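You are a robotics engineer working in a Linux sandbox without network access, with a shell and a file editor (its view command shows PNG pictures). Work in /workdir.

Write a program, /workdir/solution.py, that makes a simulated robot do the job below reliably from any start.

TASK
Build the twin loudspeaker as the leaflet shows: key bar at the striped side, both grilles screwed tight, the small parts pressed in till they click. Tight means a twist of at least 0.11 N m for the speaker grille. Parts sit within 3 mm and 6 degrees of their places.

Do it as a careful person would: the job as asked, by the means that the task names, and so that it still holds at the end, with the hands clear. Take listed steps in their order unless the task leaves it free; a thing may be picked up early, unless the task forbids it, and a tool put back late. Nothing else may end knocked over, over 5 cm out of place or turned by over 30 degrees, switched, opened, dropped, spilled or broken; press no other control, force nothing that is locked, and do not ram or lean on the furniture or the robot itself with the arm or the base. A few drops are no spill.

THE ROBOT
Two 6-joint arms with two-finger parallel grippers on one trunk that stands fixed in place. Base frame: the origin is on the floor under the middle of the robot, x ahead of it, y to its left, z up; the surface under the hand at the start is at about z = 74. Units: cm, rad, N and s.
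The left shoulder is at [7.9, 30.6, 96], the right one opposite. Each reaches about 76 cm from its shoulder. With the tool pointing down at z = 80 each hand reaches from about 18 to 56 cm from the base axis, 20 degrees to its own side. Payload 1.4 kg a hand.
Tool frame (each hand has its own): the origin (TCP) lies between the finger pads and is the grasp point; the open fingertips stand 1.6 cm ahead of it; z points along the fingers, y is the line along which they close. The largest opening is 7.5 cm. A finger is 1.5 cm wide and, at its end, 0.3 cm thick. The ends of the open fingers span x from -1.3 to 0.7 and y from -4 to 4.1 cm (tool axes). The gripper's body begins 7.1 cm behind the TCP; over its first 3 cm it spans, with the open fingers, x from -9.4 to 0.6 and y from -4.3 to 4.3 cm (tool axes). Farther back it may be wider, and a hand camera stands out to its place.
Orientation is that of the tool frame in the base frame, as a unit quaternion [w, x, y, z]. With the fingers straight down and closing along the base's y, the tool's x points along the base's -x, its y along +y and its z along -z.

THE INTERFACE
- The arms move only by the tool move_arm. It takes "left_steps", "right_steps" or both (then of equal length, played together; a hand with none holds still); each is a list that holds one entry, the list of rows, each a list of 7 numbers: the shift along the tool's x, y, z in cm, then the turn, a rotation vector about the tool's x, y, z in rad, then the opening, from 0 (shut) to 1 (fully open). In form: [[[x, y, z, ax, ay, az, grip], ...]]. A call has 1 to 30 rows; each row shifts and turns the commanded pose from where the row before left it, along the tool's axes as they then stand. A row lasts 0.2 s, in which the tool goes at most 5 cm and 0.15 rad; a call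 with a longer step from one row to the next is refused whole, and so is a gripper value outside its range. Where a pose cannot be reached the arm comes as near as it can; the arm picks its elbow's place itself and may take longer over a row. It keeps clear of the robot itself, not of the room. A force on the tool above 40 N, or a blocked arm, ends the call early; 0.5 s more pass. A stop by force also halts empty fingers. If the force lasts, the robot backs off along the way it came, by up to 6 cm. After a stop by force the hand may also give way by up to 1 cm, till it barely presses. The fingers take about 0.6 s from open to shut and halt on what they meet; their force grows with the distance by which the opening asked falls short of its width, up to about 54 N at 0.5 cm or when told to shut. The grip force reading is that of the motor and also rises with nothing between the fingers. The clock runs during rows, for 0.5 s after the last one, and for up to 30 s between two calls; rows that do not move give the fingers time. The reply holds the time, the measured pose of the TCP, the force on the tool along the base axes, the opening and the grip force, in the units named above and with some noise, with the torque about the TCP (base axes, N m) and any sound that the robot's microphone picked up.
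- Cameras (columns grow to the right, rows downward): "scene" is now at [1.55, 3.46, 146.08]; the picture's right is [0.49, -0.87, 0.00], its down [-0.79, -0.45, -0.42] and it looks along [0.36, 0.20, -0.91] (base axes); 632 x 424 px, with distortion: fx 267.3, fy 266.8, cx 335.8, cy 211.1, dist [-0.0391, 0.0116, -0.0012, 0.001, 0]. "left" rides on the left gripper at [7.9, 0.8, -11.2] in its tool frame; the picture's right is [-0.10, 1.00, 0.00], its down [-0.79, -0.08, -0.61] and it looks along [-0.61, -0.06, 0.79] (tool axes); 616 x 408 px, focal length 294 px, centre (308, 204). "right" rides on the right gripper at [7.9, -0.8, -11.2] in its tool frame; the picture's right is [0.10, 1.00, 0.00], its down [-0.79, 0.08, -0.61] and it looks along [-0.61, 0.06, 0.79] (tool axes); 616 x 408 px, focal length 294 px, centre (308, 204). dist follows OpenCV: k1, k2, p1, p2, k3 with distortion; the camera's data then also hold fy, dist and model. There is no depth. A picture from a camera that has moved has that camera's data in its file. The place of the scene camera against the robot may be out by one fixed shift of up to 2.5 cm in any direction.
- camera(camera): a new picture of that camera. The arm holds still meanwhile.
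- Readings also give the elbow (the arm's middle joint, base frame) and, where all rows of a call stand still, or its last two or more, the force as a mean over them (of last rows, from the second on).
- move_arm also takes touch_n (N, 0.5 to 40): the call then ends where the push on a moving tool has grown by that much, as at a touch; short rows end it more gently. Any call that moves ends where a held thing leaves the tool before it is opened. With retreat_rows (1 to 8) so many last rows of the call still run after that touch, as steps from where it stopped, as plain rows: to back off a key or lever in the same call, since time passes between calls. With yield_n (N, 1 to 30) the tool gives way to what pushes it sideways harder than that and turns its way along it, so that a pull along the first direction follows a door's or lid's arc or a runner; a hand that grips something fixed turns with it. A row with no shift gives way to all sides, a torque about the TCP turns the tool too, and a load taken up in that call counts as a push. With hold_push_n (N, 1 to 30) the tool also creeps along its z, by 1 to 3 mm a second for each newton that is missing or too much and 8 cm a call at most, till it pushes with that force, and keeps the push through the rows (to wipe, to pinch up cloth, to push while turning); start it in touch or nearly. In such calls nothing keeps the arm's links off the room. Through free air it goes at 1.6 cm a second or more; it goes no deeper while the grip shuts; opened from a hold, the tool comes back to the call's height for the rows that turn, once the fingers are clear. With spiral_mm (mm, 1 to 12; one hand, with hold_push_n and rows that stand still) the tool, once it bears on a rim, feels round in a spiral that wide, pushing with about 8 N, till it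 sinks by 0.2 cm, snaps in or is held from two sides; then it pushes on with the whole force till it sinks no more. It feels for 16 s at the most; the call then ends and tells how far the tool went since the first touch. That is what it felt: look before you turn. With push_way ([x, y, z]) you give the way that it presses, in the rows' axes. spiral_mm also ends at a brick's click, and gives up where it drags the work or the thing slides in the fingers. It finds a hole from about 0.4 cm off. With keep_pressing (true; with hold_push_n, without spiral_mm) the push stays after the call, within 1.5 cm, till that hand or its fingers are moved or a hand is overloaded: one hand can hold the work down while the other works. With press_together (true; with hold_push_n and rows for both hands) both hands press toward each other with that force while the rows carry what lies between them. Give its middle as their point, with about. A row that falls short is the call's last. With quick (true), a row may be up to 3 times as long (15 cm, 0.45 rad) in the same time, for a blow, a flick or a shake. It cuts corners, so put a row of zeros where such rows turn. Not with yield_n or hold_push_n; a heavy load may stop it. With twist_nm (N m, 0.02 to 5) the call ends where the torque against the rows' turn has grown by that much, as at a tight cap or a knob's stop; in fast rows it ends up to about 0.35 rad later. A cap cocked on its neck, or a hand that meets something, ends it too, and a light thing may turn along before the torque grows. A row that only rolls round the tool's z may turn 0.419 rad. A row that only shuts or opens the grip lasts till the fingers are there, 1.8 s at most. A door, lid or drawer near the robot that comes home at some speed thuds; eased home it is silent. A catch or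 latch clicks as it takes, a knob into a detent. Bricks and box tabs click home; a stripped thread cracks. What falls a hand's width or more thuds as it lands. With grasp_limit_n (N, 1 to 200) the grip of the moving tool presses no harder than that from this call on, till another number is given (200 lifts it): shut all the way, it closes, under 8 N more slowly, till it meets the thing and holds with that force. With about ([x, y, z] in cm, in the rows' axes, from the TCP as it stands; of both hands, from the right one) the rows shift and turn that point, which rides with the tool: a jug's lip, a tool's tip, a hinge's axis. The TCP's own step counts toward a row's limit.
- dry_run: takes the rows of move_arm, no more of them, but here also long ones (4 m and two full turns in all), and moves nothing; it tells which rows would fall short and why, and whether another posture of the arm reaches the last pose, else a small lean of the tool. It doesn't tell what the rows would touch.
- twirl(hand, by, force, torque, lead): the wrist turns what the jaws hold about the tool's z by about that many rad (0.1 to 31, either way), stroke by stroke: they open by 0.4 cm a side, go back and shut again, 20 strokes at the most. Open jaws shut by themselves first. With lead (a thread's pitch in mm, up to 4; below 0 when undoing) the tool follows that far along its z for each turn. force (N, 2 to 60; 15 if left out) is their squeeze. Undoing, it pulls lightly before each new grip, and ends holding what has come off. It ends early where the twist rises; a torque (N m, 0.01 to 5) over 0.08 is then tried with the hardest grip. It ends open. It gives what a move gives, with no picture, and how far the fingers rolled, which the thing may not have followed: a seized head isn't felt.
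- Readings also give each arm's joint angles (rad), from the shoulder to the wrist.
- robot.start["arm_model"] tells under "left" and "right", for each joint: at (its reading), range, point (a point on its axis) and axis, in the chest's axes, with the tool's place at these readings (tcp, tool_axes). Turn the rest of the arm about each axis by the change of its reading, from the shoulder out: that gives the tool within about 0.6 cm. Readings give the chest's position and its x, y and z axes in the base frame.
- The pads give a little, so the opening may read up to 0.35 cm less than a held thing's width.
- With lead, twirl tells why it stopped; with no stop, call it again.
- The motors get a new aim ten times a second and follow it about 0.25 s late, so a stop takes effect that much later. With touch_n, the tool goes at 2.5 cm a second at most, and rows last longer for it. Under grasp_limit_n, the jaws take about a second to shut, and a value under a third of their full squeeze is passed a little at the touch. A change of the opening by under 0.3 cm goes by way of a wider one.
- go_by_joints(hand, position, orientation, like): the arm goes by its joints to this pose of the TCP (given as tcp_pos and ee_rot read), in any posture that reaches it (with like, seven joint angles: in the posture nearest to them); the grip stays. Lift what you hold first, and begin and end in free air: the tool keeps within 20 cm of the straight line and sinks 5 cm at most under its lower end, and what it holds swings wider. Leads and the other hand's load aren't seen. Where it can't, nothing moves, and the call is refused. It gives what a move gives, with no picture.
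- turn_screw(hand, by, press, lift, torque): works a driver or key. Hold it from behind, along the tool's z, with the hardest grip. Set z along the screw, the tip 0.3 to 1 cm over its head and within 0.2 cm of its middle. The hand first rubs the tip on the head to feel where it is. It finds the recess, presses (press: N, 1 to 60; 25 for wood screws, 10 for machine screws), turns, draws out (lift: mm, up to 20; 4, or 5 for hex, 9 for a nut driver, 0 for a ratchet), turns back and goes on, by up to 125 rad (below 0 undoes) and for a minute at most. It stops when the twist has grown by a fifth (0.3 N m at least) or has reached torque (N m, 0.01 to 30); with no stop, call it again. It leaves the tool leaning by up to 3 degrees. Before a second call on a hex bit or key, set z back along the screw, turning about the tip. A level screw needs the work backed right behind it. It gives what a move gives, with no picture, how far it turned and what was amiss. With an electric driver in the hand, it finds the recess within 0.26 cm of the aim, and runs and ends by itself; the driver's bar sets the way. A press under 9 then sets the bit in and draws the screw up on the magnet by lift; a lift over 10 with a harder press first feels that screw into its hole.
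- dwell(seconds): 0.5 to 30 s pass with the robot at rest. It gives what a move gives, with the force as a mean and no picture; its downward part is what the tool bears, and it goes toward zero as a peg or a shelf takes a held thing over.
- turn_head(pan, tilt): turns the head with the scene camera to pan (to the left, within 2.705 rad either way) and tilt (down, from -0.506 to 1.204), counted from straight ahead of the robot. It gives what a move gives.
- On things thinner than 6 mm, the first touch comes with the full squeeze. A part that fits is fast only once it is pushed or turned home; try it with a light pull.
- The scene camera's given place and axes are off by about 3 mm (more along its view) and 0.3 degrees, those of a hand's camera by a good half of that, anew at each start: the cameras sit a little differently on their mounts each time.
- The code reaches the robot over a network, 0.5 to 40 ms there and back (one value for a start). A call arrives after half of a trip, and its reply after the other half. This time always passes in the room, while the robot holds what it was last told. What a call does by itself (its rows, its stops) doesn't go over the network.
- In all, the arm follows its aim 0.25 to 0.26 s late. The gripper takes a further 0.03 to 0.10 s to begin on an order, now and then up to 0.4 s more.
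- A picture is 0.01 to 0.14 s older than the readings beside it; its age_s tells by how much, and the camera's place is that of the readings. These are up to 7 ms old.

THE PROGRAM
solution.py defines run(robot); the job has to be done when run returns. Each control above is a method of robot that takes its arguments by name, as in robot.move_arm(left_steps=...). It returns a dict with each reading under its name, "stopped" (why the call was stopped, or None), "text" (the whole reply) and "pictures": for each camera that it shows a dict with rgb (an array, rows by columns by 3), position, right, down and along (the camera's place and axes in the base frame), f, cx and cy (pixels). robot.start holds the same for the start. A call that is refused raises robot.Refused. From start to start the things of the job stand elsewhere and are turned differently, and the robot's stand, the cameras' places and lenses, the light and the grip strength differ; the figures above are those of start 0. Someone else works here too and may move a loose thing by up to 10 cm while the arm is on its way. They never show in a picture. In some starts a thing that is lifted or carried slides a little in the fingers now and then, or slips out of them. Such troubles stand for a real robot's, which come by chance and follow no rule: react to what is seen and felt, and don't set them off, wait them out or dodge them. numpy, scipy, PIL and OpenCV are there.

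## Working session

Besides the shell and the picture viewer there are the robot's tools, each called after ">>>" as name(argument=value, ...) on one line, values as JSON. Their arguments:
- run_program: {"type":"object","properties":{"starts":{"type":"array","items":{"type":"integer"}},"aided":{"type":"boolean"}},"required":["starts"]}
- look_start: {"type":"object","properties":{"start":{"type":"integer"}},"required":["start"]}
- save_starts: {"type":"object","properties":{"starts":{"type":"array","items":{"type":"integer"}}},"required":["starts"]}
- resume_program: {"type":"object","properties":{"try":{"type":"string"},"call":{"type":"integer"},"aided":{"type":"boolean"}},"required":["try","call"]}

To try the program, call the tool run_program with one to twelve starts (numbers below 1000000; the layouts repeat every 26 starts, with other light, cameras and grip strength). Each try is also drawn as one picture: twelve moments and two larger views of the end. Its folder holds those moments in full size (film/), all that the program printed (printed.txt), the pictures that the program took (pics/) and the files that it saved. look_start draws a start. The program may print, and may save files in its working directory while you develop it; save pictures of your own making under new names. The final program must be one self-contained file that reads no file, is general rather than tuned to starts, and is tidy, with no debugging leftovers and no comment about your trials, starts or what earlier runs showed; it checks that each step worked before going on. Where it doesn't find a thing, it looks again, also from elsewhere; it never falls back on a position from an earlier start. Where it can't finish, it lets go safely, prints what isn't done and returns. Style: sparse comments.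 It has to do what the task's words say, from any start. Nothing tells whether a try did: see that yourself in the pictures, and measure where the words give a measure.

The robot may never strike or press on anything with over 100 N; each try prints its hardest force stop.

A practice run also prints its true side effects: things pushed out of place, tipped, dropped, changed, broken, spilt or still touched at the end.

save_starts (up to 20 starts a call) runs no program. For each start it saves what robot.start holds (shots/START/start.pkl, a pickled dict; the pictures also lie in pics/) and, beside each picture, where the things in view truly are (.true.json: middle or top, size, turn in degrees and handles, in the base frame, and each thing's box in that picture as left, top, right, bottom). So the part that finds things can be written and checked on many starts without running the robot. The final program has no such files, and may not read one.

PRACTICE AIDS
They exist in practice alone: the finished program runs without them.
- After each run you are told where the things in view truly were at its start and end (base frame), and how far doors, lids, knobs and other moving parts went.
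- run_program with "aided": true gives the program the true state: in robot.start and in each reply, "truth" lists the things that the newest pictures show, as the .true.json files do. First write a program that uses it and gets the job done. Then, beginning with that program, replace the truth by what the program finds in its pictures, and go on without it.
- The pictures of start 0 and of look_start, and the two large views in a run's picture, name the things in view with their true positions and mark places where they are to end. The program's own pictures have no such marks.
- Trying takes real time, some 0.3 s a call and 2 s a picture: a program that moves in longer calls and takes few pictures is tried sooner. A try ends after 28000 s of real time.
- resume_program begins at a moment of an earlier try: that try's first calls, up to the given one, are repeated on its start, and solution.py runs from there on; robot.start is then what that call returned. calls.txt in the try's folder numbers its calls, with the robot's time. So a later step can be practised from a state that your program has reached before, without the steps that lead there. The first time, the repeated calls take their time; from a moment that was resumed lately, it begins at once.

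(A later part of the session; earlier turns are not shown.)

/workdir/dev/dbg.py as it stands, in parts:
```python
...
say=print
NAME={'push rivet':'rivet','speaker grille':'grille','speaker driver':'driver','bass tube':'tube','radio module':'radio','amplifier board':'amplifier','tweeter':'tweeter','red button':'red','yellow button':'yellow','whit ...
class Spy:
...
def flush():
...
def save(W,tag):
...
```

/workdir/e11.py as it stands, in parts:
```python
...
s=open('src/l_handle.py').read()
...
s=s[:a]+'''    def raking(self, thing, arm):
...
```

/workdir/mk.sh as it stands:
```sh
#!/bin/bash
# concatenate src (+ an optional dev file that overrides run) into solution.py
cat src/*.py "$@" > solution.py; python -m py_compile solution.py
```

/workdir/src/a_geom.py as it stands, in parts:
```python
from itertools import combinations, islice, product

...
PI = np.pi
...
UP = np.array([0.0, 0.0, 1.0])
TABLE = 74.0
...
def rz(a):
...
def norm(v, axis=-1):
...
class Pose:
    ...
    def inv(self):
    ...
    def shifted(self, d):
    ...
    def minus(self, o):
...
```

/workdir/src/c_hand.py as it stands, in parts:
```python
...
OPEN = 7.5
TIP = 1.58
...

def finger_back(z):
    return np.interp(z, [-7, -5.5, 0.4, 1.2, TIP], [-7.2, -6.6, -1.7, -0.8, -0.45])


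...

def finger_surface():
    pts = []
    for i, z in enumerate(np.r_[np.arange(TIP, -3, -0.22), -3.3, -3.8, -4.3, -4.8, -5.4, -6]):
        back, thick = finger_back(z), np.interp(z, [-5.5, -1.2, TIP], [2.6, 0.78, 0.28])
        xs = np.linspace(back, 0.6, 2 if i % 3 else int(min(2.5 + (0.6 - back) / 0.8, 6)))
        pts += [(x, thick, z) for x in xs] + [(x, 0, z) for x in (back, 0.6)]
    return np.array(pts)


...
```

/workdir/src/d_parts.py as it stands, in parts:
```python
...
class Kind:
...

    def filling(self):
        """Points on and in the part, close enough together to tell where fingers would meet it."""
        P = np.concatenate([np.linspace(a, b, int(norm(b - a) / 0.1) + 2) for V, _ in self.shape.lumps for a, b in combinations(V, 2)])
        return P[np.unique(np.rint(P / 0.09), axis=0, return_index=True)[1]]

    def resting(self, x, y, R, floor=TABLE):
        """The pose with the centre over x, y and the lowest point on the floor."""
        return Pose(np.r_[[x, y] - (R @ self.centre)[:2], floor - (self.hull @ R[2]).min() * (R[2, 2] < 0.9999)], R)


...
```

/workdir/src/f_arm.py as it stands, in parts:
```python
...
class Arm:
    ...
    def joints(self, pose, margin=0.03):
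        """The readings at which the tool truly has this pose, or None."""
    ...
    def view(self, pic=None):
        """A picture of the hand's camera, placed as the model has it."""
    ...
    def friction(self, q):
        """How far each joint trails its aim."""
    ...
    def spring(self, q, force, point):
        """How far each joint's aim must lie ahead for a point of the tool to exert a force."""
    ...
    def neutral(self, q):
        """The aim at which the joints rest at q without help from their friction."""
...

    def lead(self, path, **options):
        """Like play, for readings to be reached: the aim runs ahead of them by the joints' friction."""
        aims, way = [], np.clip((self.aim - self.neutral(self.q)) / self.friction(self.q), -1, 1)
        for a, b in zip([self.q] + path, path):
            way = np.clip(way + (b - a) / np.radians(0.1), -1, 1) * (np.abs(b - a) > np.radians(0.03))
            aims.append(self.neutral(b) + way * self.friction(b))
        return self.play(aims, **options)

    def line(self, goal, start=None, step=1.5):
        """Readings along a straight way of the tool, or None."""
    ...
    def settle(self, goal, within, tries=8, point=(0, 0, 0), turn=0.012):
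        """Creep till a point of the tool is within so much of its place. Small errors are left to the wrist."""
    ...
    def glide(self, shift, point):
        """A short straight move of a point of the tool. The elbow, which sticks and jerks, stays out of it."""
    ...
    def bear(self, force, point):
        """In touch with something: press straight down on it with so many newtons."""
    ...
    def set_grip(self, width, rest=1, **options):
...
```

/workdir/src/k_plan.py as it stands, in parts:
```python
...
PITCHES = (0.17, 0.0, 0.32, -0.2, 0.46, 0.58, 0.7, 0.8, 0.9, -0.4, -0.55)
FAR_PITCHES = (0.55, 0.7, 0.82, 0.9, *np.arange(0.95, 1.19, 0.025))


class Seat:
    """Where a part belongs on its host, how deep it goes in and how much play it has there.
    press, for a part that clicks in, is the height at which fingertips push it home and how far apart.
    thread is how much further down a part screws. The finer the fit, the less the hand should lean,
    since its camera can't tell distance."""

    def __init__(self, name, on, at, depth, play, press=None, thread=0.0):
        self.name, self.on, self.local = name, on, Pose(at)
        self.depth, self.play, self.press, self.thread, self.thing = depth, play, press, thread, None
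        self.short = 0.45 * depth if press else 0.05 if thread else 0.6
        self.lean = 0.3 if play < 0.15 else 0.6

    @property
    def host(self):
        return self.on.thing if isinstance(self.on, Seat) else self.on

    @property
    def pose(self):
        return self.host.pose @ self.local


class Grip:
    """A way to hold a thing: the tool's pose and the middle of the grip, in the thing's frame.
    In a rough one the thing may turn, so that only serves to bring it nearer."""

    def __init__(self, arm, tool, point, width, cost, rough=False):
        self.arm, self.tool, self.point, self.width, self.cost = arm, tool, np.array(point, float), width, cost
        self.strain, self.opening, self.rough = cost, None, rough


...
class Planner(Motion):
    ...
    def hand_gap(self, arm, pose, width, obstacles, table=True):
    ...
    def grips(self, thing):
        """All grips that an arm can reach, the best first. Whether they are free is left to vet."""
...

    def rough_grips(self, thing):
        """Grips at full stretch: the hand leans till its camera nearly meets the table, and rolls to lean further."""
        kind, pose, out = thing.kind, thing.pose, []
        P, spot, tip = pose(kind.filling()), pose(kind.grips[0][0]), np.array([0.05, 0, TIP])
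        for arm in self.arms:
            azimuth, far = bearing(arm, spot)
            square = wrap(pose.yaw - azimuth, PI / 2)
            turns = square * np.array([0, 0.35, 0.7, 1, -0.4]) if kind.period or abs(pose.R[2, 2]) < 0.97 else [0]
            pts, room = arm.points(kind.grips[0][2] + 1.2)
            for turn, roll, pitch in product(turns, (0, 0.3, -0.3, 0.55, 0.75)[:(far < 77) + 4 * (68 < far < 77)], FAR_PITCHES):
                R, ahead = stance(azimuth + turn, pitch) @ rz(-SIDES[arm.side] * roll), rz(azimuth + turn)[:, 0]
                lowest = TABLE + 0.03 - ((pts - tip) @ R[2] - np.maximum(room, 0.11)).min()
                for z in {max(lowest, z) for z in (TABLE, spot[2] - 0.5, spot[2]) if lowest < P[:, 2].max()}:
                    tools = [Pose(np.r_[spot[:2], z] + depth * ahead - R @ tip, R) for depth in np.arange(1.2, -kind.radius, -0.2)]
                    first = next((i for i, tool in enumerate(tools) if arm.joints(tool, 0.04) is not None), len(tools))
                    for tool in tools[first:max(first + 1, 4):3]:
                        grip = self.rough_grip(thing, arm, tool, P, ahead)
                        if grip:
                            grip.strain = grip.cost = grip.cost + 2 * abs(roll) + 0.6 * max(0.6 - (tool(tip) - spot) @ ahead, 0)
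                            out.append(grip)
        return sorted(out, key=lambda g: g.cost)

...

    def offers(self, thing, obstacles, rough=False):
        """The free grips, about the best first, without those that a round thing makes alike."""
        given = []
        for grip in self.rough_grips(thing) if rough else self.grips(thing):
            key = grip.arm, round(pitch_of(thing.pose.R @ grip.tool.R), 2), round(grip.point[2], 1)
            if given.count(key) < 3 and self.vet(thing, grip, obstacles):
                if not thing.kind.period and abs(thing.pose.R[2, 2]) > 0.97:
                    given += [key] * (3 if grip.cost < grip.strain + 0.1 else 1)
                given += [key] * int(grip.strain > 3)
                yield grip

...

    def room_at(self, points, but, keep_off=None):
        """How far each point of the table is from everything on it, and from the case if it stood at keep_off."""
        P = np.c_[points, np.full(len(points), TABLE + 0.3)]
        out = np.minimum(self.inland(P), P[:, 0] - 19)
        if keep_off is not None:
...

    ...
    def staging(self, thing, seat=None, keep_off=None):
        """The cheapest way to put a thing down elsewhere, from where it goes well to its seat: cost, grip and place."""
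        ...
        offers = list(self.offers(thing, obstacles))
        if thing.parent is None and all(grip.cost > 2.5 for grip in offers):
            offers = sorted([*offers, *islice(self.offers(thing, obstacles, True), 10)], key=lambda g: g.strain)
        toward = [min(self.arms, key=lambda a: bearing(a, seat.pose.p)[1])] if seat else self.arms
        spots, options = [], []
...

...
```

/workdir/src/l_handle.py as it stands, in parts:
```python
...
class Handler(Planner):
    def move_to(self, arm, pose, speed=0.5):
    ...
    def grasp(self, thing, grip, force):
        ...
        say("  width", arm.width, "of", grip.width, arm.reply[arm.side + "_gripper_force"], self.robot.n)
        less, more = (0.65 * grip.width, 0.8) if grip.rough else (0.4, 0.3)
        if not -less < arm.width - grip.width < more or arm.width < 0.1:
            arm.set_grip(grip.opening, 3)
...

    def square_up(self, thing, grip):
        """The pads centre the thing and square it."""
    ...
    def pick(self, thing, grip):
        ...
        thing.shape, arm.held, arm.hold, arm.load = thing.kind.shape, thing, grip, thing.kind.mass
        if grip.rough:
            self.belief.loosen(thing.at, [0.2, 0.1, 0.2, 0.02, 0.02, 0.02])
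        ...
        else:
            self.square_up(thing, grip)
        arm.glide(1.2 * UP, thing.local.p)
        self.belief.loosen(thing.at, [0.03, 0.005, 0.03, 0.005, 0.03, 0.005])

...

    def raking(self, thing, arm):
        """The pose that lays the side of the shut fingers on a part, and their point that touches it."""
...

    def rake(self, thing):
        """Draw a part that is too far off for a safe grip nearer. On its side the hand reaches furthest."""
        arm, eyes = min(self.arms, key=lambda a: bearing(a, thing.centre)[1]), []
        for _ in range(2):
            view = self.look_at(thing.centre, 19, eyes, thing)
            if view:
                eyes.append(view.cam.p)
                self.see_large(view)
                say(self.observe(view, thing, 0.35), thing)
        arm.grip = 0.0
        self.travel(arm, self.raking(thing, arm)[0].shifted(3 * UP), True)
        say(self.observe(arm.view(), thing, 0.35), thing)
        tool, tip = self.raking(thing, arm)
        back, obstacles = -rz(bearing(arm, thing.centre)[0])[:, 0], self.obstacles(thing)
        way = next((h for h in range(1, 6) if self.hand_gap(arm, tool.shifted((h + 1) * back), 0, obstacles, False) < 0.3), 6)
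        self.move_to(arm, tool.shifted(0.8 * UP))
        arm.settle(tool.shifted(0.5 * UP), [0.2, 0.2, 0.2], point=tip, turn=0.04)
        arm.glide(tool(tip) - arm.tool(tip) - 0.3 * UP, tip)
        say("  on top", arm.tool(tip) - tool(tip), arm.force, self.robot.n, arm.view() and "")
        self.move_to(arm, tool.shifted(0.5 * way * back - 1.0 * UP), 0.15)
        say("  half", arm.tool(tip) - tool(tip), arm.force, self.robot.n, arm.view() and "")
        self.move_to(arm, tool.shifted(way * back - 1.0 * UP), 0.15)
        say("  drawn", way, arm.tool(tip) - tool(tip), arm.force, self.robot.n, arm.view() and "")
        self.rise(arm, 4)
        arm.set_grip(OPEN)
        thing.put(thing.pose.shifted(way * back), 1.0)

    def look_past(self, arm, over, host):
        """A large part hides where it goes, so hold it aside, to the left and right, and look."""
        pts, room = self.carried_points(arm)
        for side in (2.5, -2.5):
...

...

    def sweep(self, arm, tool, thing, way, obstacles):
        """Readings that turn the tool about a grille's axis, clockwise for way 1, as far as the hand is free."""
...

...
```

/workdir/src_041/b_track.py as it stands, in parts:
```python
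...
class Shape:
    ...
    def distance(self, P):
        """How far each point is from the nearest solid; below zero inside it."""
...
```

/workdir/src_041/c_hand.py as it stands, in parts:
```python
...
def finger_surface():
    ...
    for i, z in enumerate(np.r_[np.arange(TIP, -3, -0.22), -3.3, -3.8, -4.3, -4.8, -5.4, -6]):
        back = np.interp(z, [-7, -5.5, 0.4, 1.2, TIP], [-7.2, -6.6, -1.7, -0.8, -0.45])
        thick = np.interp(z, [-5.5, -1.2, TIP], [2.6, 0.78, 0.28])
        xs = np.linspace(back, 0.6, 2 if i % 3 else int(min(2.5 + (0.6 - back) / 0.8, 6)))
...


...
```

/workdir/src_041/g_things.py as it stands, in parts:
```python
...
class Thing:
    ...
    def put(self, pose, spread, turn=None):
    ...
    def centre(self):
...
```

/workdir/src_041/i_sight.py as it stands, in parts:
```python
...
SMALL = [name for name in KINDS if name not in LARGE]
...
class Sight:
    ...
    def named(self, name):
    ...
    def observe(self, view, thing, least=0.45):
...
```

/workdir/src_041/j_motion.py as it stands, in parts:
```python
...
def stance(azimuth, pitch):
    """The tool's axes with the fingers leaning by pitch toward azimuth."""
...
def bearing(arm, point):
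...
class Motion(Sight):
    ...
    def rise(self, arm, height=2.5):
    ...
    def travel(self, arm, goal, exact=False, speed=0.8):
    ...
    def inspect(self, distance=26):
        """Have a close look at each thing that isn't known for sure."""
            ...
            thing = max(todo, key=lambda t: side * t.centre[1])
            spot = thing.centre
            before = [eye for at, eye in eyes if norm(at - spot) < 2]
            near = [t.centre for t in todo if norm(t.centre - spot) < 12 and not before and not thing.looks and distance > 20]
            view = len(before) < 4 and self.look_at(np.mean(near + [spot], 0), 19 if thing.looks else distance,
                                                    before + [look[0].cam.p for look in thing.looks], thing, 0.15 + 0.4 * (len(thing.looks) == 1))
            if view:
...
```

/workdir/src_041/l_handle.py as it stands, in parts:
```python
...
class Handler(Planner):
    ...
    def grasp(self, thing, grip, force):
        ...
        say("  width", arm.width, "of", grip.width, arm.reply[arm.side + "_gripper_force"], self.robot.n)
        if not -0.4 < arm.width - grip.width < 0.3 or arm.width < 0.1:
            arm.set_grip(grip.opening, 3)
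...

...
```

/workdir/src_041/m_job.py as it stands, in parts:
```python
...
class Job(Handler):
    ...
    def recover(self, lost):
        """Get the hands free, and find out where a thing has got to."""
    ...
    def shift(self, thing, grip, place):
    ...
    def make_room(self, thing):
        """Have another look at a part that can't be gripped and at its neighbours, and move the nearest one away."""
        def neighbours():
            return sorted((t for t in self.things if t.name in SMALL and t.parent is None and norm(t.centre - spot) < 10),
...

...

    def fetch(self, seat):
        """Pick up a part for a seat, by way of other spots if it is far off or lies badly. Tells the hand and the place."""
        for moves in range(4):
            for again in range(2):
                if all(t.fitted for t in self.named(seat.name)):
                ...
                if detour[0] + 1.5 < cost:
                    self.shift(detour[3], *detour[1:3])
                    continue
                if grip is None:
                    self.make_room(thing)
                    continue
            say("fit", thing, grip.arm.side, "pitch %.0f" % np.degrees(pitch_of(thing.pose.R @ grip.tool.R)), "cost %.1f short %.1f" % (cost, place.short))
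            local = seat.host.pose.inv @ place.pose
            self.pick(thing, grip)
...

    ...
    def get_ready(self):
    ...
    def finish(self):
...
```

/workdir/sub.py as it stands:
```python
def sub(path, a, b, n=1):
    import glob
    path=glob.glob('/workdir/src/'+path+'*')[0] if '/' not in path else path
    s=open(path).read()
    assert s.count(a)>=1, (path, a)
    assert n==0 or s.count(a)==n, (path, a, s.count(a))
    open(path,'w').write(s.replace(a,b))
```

```bash
cd /workdir && cp -r src src_044 && cat > e12.py <<'E'
from sub import sub
import glob
def cut(p,a,b,new=''):
    f=glob.glob('src/%s*'%p)[0];s=open(f).read();i=s.index(a);j=s.index(b,i);open(f,'w').write(s[:i]+new+s[j:])
sub('a_','combinations, islice, product','product')
cut('c_','def finger_back','def finger_surface')
sub('c_','back, thick = finger_back(z), np.interp(z, [-5.5, -1.2, TIP], [2.6, 0.78, 0.28])',
 'back = np.interp(z, [-7, -5.5, 0.4, 1.2, TIP], [-7.2, -6.6, -1.7, -0.8, -0.45])\n        thick = np.interp(z, [-5.5, -1.2, TIP], [2.6, 0.78, 0.28])')
cut('d_','    def filling','    def resting')
cut('k_','FAR_PITCHES =','\n\nclass Seat')
sub('k_','''frame.
    In a rough one the thing may turn, so that only serves to bring it nearer."""''','frame."""')
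sub('k_','width, cost, rough=False):','width, cost):')
sub('k_','self.strain, self.opening, self.rough = cost, None, rough','self.strain, self.opening = cost, None')
cut('k_','    def rough_grips','    def vet')
sub('k_','obstacles, rough=False):','obstacles):')
sub('k_','self.rough_grips(thing) if rough else self.grips(thing)','self.grips(thing)')
cut('k_','        if thing.parent is None and all(grip.cost > 2.5','        toward = ')
sub('k_','''    def room_at(self''','''    def raking(self, thing):
        """How to draw a part nearer: the arm, its pose with the shut fingers sloping down over the part, their lowest point,
        and whether that lies behind the part or only on it. On its side the hand reaches furthest. None if there's no way."""
        arm, obstacles = min(self.arms, key=lambda a: bearing(a, thing.centre)[1]), self.obstacles(thing)
        azimuth, top = bearing(arm, thing.centre)[0], thing.pose(thing.kind.hull)[:, 2].max()
        ahead = rz(azimuth)[:, 0]
        edge = 0.1 * (thing.shape.distance(thing.pose.inv(thing.centre + np.outer(np.arange(0.1, 4, 0.1), ahead))) < 0.4).sum()
        depths = [edge + 1.0, edge + 0.6, edge + 0.2] + [d for d in np.arange(0.8, 0.7 - edge, -0.4) if d < edge - 0.6]
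        for depth, pitch, turn, side in product(depths, np.arange(0.55, 1.25, 0.05), (0, 0.2, -0.2), (1, -1, 0)):
            R, tip = stance(azimuth + turn, pitch) @ rz(side * PI / 2), np.array([0.05 if side else 0.5, -0.28 * side, TIP])
            drop = np.clip((depth - edge + 0.4) / np.tan(pitch + 0.17), 0, top - TABLE - 0.2)
            tool = Pose(np.r_[thing.centre[:2], top - drop] + depth * ahead - R @ tip, R)
            if arm.joints(tool, 0.05) is not None and self.hand_gap(arm, tool, 0, obstacles) > 0.3 and all(
                    self.hand_gap(arm, tool.shifted(-h * ahead - 0.5 * UP), 0, obstacles, False) > 0.3 for h in (0, 2.5)):
                return arm, tool, tip, depth > edge
        return None

    def room_at(self''')
sub('l_','''        less, more = (0.65 * grip.width, 0.8) if grip.rough else (0.4, 0.3)
        if not -less < arm.width - grip.width < more or''','''        if not -0.4 < arm.width - grip.width < 0.3 or''')
cut('l_','        if grip.rough:','        arm.glide(1.2 * UP, thing.local.p)','        self.square_up(thing, grip)\n')
cut('l_','    def raking(self','    def look_past(','''    def rake(self, thing):
        """Draw a part that is too far off for a grip nearer, and see where it has got to."""
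        arm, tool = self.raking(thing)[:2]
        arm.grip = 0.0
        self.travel(arm, tool.shifted(3.5 * UP), True)
        self.observe(arm.view(), thing, 0.35)
        plan, top = self.raking(thing), thing.pose(thing.kind.hull)[:, 2].max()
        if plan and norm(plan[1].minus(tool)[3:]) < 0.3:
            arm, tool, tip, behind = plan
            back, obstacles, way = -rz(bearing(arm, thing.centre)[0])[:, 0], self.obstacles(thing), 2.5
            while behind and way < 6 and min(self.hand_gap(arm, tool.shifted((way + 1) * back - 0.5 * UP), 0, obstacles, False),
                                             self.room_at([(thing.centre + (way + 1) * back)[:2]], thing)[0] - thing.kind.radius) > 0.3:
                way += 1
            over = tool.shifted((top + 0.5 - tool(tip)[2]) * UP)
            self.move_to(arm, over.shifted(0.3 * UP))
            arm.settle(over, 0.2, point=tip, turn=0.04)
            arm.glide(tool(tip) - arm.tool(tip) - 0.2 * UP, tip)
            say("rake", thing, behind, "pitch %.0f" % np.degrees(np.arccos(-tool.R[2, 2])), tip, "depth %.1f" % ((thing.centre - tool(tip)) @ back), way, arm.tool(tip) - tool(tip), arm.force, self.robot.n, arm.view() and "")
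            push = 2.5 if behind else 6
            arm.bear(push, tip)
            arm.lead(arm.line(tool.shifted(way * back)) or [arm.q], push, speed=0.15)
            say("  drawn", arm.tool(tip) - tool(tip), arm.force, self.robot.n, arm.view() and "")
            arm.bear(0, tip)
            self.rise(arm, 4)
            thing.put(thing.pose.shifted((way - 1.5) * back), 1.0)
        arm.set_grip(OPEN)
        thing.sure = False
        self.inspect(19)

''')
sub('f_','''    def lead(self, path, **options):
        """Like play, for readings to be reached: the aim runs ahead of them by the joints' friction."""''','''    def lead(self, path, push=0.0, **options):
        """Like play, for readings to be reached, while the fingertips push down: the aim runs ahead by the joints' friction."""''')
sub('f_','aims.append(self.neutral(b) + way * self.friction(b))','aims.append(self.neutral(b) + way * self.friction(b) + self.spring(b, -push * UP, [0, 0, TIP]))')
sub('m_','''        for moves in range(4):
            for again''','''        moves = 0
        for _ in range(9):
            for again''')
sub('m_','''                    self.shift(detour[3], *detour[1:3])
                    continue
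                if grip is None:
                    self.make_room(thing)
                    continue
''','''                    self.shift(detour[3], *detour[1:3])
                    moves += 1
                    continue
                if grip is None:
                    self.make_room(thing)
                    continue
''')
sub('m_','''        """Have another look at a part that can't be gripped and at its neighbours, and move the nearest one away."""
''','''        """Draw a part that can't be gripped nearer, or have another look at it and its neighbours and move one away."""
''')
sub('m_','''        spot = thing.centre
        count = len(neighbours())
''','''        spot = thing.centre
        if min(bearing(arm, spot)[1] for arm in self.arms) > 60 and self.raking(thing):
            return self.rake(thing)
        count = len(neighbours())
''')
E
python e12.py && sed -i 's/^def pick(W,t,g).*/def pick(W,t,g): W._t=t;g.arm.held=t;g.arm.hold=g;print("      open %.1f cost %.1f far %.1f"%(g.opening,g.cost,bearing(g.arm,t.centre)[1])) if g.strain>2 else 0\ndef rake(W,t):\n    a,tool,tip,behind=W.raking(t);az,far=bearing(a,t.centre);print("   RAKE",t,"far %.1f pitch %.0f"%(far,np.degrees(np.arccos(-tool.R[2,2]))),tip,behind);t.local=t.local.shifted(-rz(az)[:,0]*(4 if behind else .8))\nJob.rake=rake;Job.inspect=lambda *a:None/' p1.py && ./mk.sh dev/dbg.py dev/t2.py && nproc && time (for s in 4 9 12 13 18 22 25 11 19 1 3 10 24; do echo $s; done | xargs -P 4 -I{} sh -c 'OMP_NUM_THREADS=1 python p1.py {} > /tmp/p1_{}.txt 2>&1'); for s in 4 9 12 13 18 22 25 11 19 1 3 10 24; do grep -E "=====|RAKE|TROUBLE|far |Error|shift" /tmp/p1_$s.txt | cut -c1-130; done
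```

```text
2
===== 4 [case at 54.2, 14.9] 97.0
shift driver at 27.4, 10.7 left pitch 10 [36. 26. 74.] tilt 0
shift driver at 27.3, -9.1 right pitch 10 [ 36. -34.  74.] tilt 0
shift case at 54.2, 14.9 left pitch 10 [30.  2. 74.] tilt 0
      open 2.0 cost 2.5 far 50.5
shift pad at 64.7, 36.6 left pitch 33 [50. 26. 74.] tilt 0
shift pad at 53.6, 69.3 left pitch 40 [46. 56. 74.] tilt 0
   RAKE battery at 70.9, 53.4 far 69.0 pitch 52 [0.1 0.3 1.6] True
   RAKE battery at 67.1, 52.0 far 65.0 pitch 40 [ 0.1 -0.3  1.6] True
   RAKE radio at 73.6, -4.0 far 72.4 pitch 60 [ 0.1 -0.3  1.6] True
shift radio at 69.8, -5.4 right pitch 52 [44.  6. 74.] tilt 0
shift baffle at 44.8, 41.5 left pitch 10 [43.5 42.1 74. ] tilt 0
shift rivet at 61.3, -0.2 left pitch 40 [46. 14. 74.] tilt 0
shift tweeter at 70.8, -18.2 right pitch 46 [46. 14. 74.] tilt 0
===== 9 [case at 56.2, 13.4] 0.0
shift case at 56.2, 13.4 left pitch 10 [36. 14. 74.] tilt 0
      open 2.0 cost 2.6 far 52.9
shift pad at 64.4, 56.3 left pitch 46 [34. 46. 74.] tilt 0
shift radio at 45.5, -12.7 right pitch 10 [32. -8. 74.] tilt 0
shift rivet at 26.8, -28.6 right pitch 10 [28. -6. 74.] tilt 0
   RAKE driver at 76.4, -10.0 far 73.2 pitch 69 [ 0.1 -0.3  1.6] True
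shift driver at 72.6, -11.1 right pitch 52 [34. -2. 74.] tilt 0
shift grille at 35.3, -18.8 right pitch 10 [32. -4. 74.] tilt 0
shift tweeter at 64.9, -2.6 right pitch 40 [34. -2. 74.] tilt 0
shift white at 62.2, -7.1 right pitch 33 [36. -0. 74.] tilt 0
shift red at 62.8, 28.0 left pitch 26 [48. 30. 74.] tilt 0
===== 12 [case at 54.7, 5.9] 107.0
shift driver at 29.7, -5.0 left pitch 10 [30. 18. 74.] tilt 0
shift case at 54.7, 5.9 left pitch 10 [34. -6. 74.] tilt 0
      open 2.0 cost 2.5 far 54.3
   RAKE radio at 77.7, -34.1 far 71.8 pitch 60 [0.1 0.3 1.6] True
   RAKE radio at 73.7, -33.9 far 67.8 pitch 43 [0.1 0.3 1.6] True
shift radio at 69.7, -33.6 right pitch 46 [ 54. -22.  74.] tilt 0
      open 4.2 cost 2.1 far 32.2
shift rivet at 62.0, -11.0 right pitch 26 [ 48. -20.  74.] tilt 0
shift rivet at 65.0, -18.7 right pitch 33 [ 48. -20.  74.] tilt 0
===== 13 [case at 55.6, 7.7] -64.0
shift rivet at 32.9, -7.9 right pitch 10 [ 44. -12.  74.] tilt 0
shift case at 55.6, 7.7 left pitch 10 [30.  0. 74.] tilt 0
      open 2.0 cost 3.3 far 54.4
shift pad at 67.2, 26.5 left pitch 33 [50. 30. 74.] tilt 0
   RAKE driver at 78.1, -35.3 far 72.3 pitch 63 [0.1 0.3 1.6] True
shift driver at 74.1, -35.0 right pitch 52 [ 46. -16.  74.] tilt 0
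===== 18 [case at 54.7, 17.1] -93.0
shift case at 54.7, 17.1 left pitch 10 [28.  0. 74.] tilt 0
      open 2.0 cost 6.2 far 50.4
shift pad at 56.5, 37.7 left pitch 10 [50. 40. 74.] tilt 0
   RAKE pad at 77.5, 40.6 far 72.3 pitch 63 [0.1 0.3 1.6] True
   RAKE pad at 73.5, 40.0 far 68.3 pitch 46 [0.1 0.3 1.6] True
shift pad at 69.6, 39.4 left pitch 52 [50. 40. 74.] tilt 0
      open 6.8 cost 2.3 far 64.3
shift amplifier at 63.1, 34.5 left pitch 26 [51.9 35.7 74. ] tilt 0
shift rivet at 62.4, -18.0 right pitch 26 [ 36. -22.  74.] tilt 0
shift driver at 64.1, -36.0 right pitch 26 [ 34. -20.  74.] tilt 0
shift tube at 65.4, 5.5 left pitch 40 [ 46. -14.  74.] tilt 0
shift tweeter at 65.0, -4.9 right pitch 40 [44. 10. 74.] tilt 0
===== 22 [case at 54.0, 10.0] -104.0
shift case at 54.0, 10.0 right pitch 26 [28.  0. 74.] tilt 0
      open 2.0 cost 4.4 far 62.5
   RAKE pad at 74.7, 38.0 far 69.2 pitch 49 [0.1 0.3 1.6] True
shift pad at 70.7, 37.5 left pitch 46 [40. 56. 74.] tilt 0
      open 6.8 cost 2.0 far 65.2
shift amplifier at 70.3, 22.2 left pitch 46 [40.1 55.7 74. ] tilt 0
shift radio at 67.8, -8.3 right pitch 52 [ 50. -16.  74.] tilt 0
   RAKE rivet at 71.7, -1.9 far 71.5 pitch 54 [0.1 0.3 1.6] True
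shift rivet at 68.0, -3.5 right pitch 46 [ 48. -20.  74.] tilt 0
===== 25 [case at 32.6, 26.8] -180.0
shift case at 32.6, 26.8 left pitch 10 [26.  0. 74.] tilt 0
      open 2.0 cost 3.0 far 26.8
shift pad at 51.8, 34.4 left pitch 10 [42. -6. 74.] tilt 0
   RAKE pad at 65.6, 73.1 far 73.6 pitch 57 [0.1 0.3 1.6] False
   RAKE pad at 65.0, 72.6 far 72.8 pitch 54 [0.1 0.3 1.6] False
   RAKE pad at 64.3, 72.2 far 72.0 pitch 63 [0.1 0.3 1.6] True
shift pad at 61.1, 69.8 left pitch 52 [46. 42. 74.] tilt 0
shift tweeter at 57.4, -1.5 right pitch 26 [44. 10. 74.] tilt 0
===== 11 [case at 54.4, 3.2] -92.0
shift grille at 35.9, -18.8 right pitch 10 [ 40. -48.  74.] tilt 0
shift case at 54.4, 3.2 left pitch 18 [ 34. -18.  74.] tilt 0
      open 2.0 cost 3.4 far 55.3
shift pad at 55.0, 49.8 left pitch 18 [32.  6. 74.] tilt 0
shift amplifier at 60.5, 24.6 left pitch 18 [32.2  5.8 74. ] tilt 0
shift rivet at 65.3, -10.3 right pitch 33 [34.  2. 74.] tilt 0
shift rivet at 73.4, -18.4 right pitch 52 [34.  2. 74.] tilt 0
shift driver at 66.1, 6.5 left pitch 40 [46. 22. 74.] tilt 0
   RAKE driver at 76.3, -33.2 far 70.4 pitch 54 [0.1 0.3 1.6] True
shift driver at 72.3, -33.0 right pitch 46 [32.  4. 74.] tilt 0
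shift red at 70.7, -32.1 right pitch 40 [ 48. -38.  74.] tilt 0
===== 19 [case at 53.0, 10.0] -90.0
shift case at 53.0, 10.0 left pitch 10 [32. 24. 74.] tilt 0
      open 2.0 cost 3.2 far 51.1
shift battery at 67.3, 16.3 left pitch 40 [48. 20. 74.] tilt 0
shift baffle at 57.5, 55.2 left pitch 26 [44.3 49.5 74. ] tilt 0
shift driver at 32.3, -42.1 right pitch 10 [28. -6. 74.] tilt 0
shift driver at 73.8, -26.7 right pitch 52 [40.  4. 74.] tilt 0
shift grille at 31.4, -25.1 right pitch 10 [28. -6. 74.] tilt 0
shift tweeter at 57.4, -41.4 right pitch 18 [32. -4. 74.] tilt 0
===== 1 [case at 63.1, -4.6] -93.0
shift baffle at 43.7, 15.5 left pitch 10 [35.5 40.  74. ] tilt 0
shift case at 63.1, -4.6 right pitch 40 [36. 14. 74.] tilt 0
      open 2.0 cost 4.6 far 62.5
shift pad at 65.9, 39.1 left pitch 33 [52. 28. 74.] tilt 0
shift amplifier at 48.5, 41.5 left pitch 10 [50.1 38.3 74. ] tilt 0
shift rivet at 46.7, -9.3 right pitch 10 [34. -4. 74.] tilt 0
shift rivet at 38.2, -30.0 right pitch 10 [34. -6. 74.] tilt 0
shift rivet at 64.8, -46.0 right pitch 33 [ 48. -32.  74.] tilt 0
shift driver at 45.2, -14.6 left pitch 26 [48. 32. 74.] tilt 0
shift driver at 72.7, -45.7 right pitch 52 [ 44. -32.  74.] tilt 0
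shift grille at 47.7, -42.1 right pitch 10 [ 36. -12.  74.] tilt 0
shift knob at 67.4, -39.5 right pitch 33 [ 48. -38.  74.] tilt 0
shift yellow at 58.2, -55.1 right pitch 26 [ 44. -50.  74.] tilt 0
===== 3 [case at 58.6, 8.6] -140.0
shift rivet at 43.7, 8.2 left pitch 10 [32. -2. 74.] tilt 0
shift case at 58.6, 8.6 left pitch 18 [40. 16. 74.] tilt 0
      open 2.0 cost 3.4 far 56.8
   RAKE amplifier at 70.3, 32.9 far 64.4 pitch 37 [0.1 0.3 1.6] True
   RAKE amplifier at 66.3, 32.7 far 60.4 pitch 32 [ 0.1 -0.3  1.6] True
shift amplifier at 62.3, 32.5 left pitch 33 [36.3 56.1 74. ] tilt 0
shift rivet at 50.0, -9.4 right pitch 10 [32. -4. 74.] tilt 0
shift rivet at 66.2, -35.4 right pitch 33 [32. -4. 74.] tilt 0
shift grille at 49.4, -35.8 right pitch 10 [34. -4. 74.] tilt 0
shift grille at 71.3, -24.9 right pitch 40 [ 46. -36.  74.] tilt 0
shift tube at 69.3, -10.4 right pitch 46 [34. -4. 74.] tilt 0
shift knob at 49.5, -26.5 right pitch 10 [34. -2. 74.] tilt 0
shift yellow at 44.0, -11.6 right pitch 10 [34. -2. 74.] tilt 0
shift white at 45.3, -22.7 right pitch 10 [34. -2. 74.] tilt 0
===== 10 [case at 53.9, 5.5] -90.0
shift battery at 42.1, 14.1 left pitch 10 [42. 52. 74.] tilt 0
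shift driver at 35.0, 6.6 left pitch 10 [30. -8. 74.] tilt 0
shift white at 43.2, 6.6 left pitch 10 [32. 48. 74.] tilt 0
shift case at 53.9, 5.5 left pitch 10 [36. 10. 74.] tilt 0
      open 2.0 cost 3.2 far 53.8
shift radio at 73.2, -21.3 right pitch 52 [28. -2. 74.] tilt 0
shift rivet at 64.6, -18.0 right pitch 33 [32. 24. 74.] tilt 0
shift driver at 65.3, 13.0 left pitch 33 [48. 26. 74.] tilt 0
shift tweeter at 65.1, 0.5 left pitch 46 [48. 24. 74.] tilt 0
===== 24 [case at 55.9, 17.5] -101.0
shift case at 55.9, 17.5 left pitch 10 [32.  0. 74.] tilt 0
      open 2.0 cost 3.2 far 51.4
shift battery at 67.6, 43.3 left pitch 40 [36. 56. 74.] tilt 0
shift rivet at 61.6, -8.2 right pitch 33 [48. 10. 74.] tilt 0
shift rivet at 62.1, -2.6 right pitch 33 [46. -6. 74.] tilt 0
shift rivet at 65.5, -0.1 right pitch 46 [46. -6. 74.] tilt 0
shift driver at 63.3, -21.9 right pitch 26 [ 52. -18.  74.] tilt 0
real	1m24.293s
user	2m43.405s
sys	0m0.829s
```

```bash
cd /workdir && cat > dev/t5.py <<'E'
def run(robot):
    robot=Spy(robot);W=Job(robot)
    def far(t): return min(bearing(a,t.centre)[1] for a in W.arms)
    def tell(name,c): print('TRUTH',[(u['name'][:8],u['centre'],u['yaw'],u.get('tilt',0)) for u in robot.truth if NAME.get(u['name'])==name and norm(np.array(u['centre'])-c)<14])
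    try:
        keep=Job.search;Job.search=lambda *a,**k:None
        W.get_ready();print(W.things);save(W,'inspected');done=[]
        for t in sorted(W.things,key=lambda t:-far(t)):
            if t.name in SMALL and far(t)>62 and len(done)<3 and t.name not in done and t in W.things and W.raking(t):
                print('FAR',t,far(t),robot.n);name,c=t.name,t.centre;done.append(name);tell(name,c)
                try:
                    for i in range(5):
                        W.rake(t);tell(name,c)
                        t=min(W.named(name),key=lambda u:norm(u.centre-c));print('now',t,'far %.1f tilt %.0f'%(far(t),np.degrees(t.pose.tilt)))
                        if norm(t.centre-c)>14: break
                        cost,g,p=W.staging(t)
                        if g:
                            if i or len(done)==1: W.shift(t,g,p);print('SHIFTED',t)
                            break
                except (Lost,Trouble,ValueError,TypeError): traceback.print_exc(-2);W.recover(None)
        W.finish();save(W,'end')
    except Exception: traceback.print_exc();save(W,'failed')
    flush()
E
./mk.sh dev/dbg.py dev/t5.py && echo ok
```

```text
ok
```

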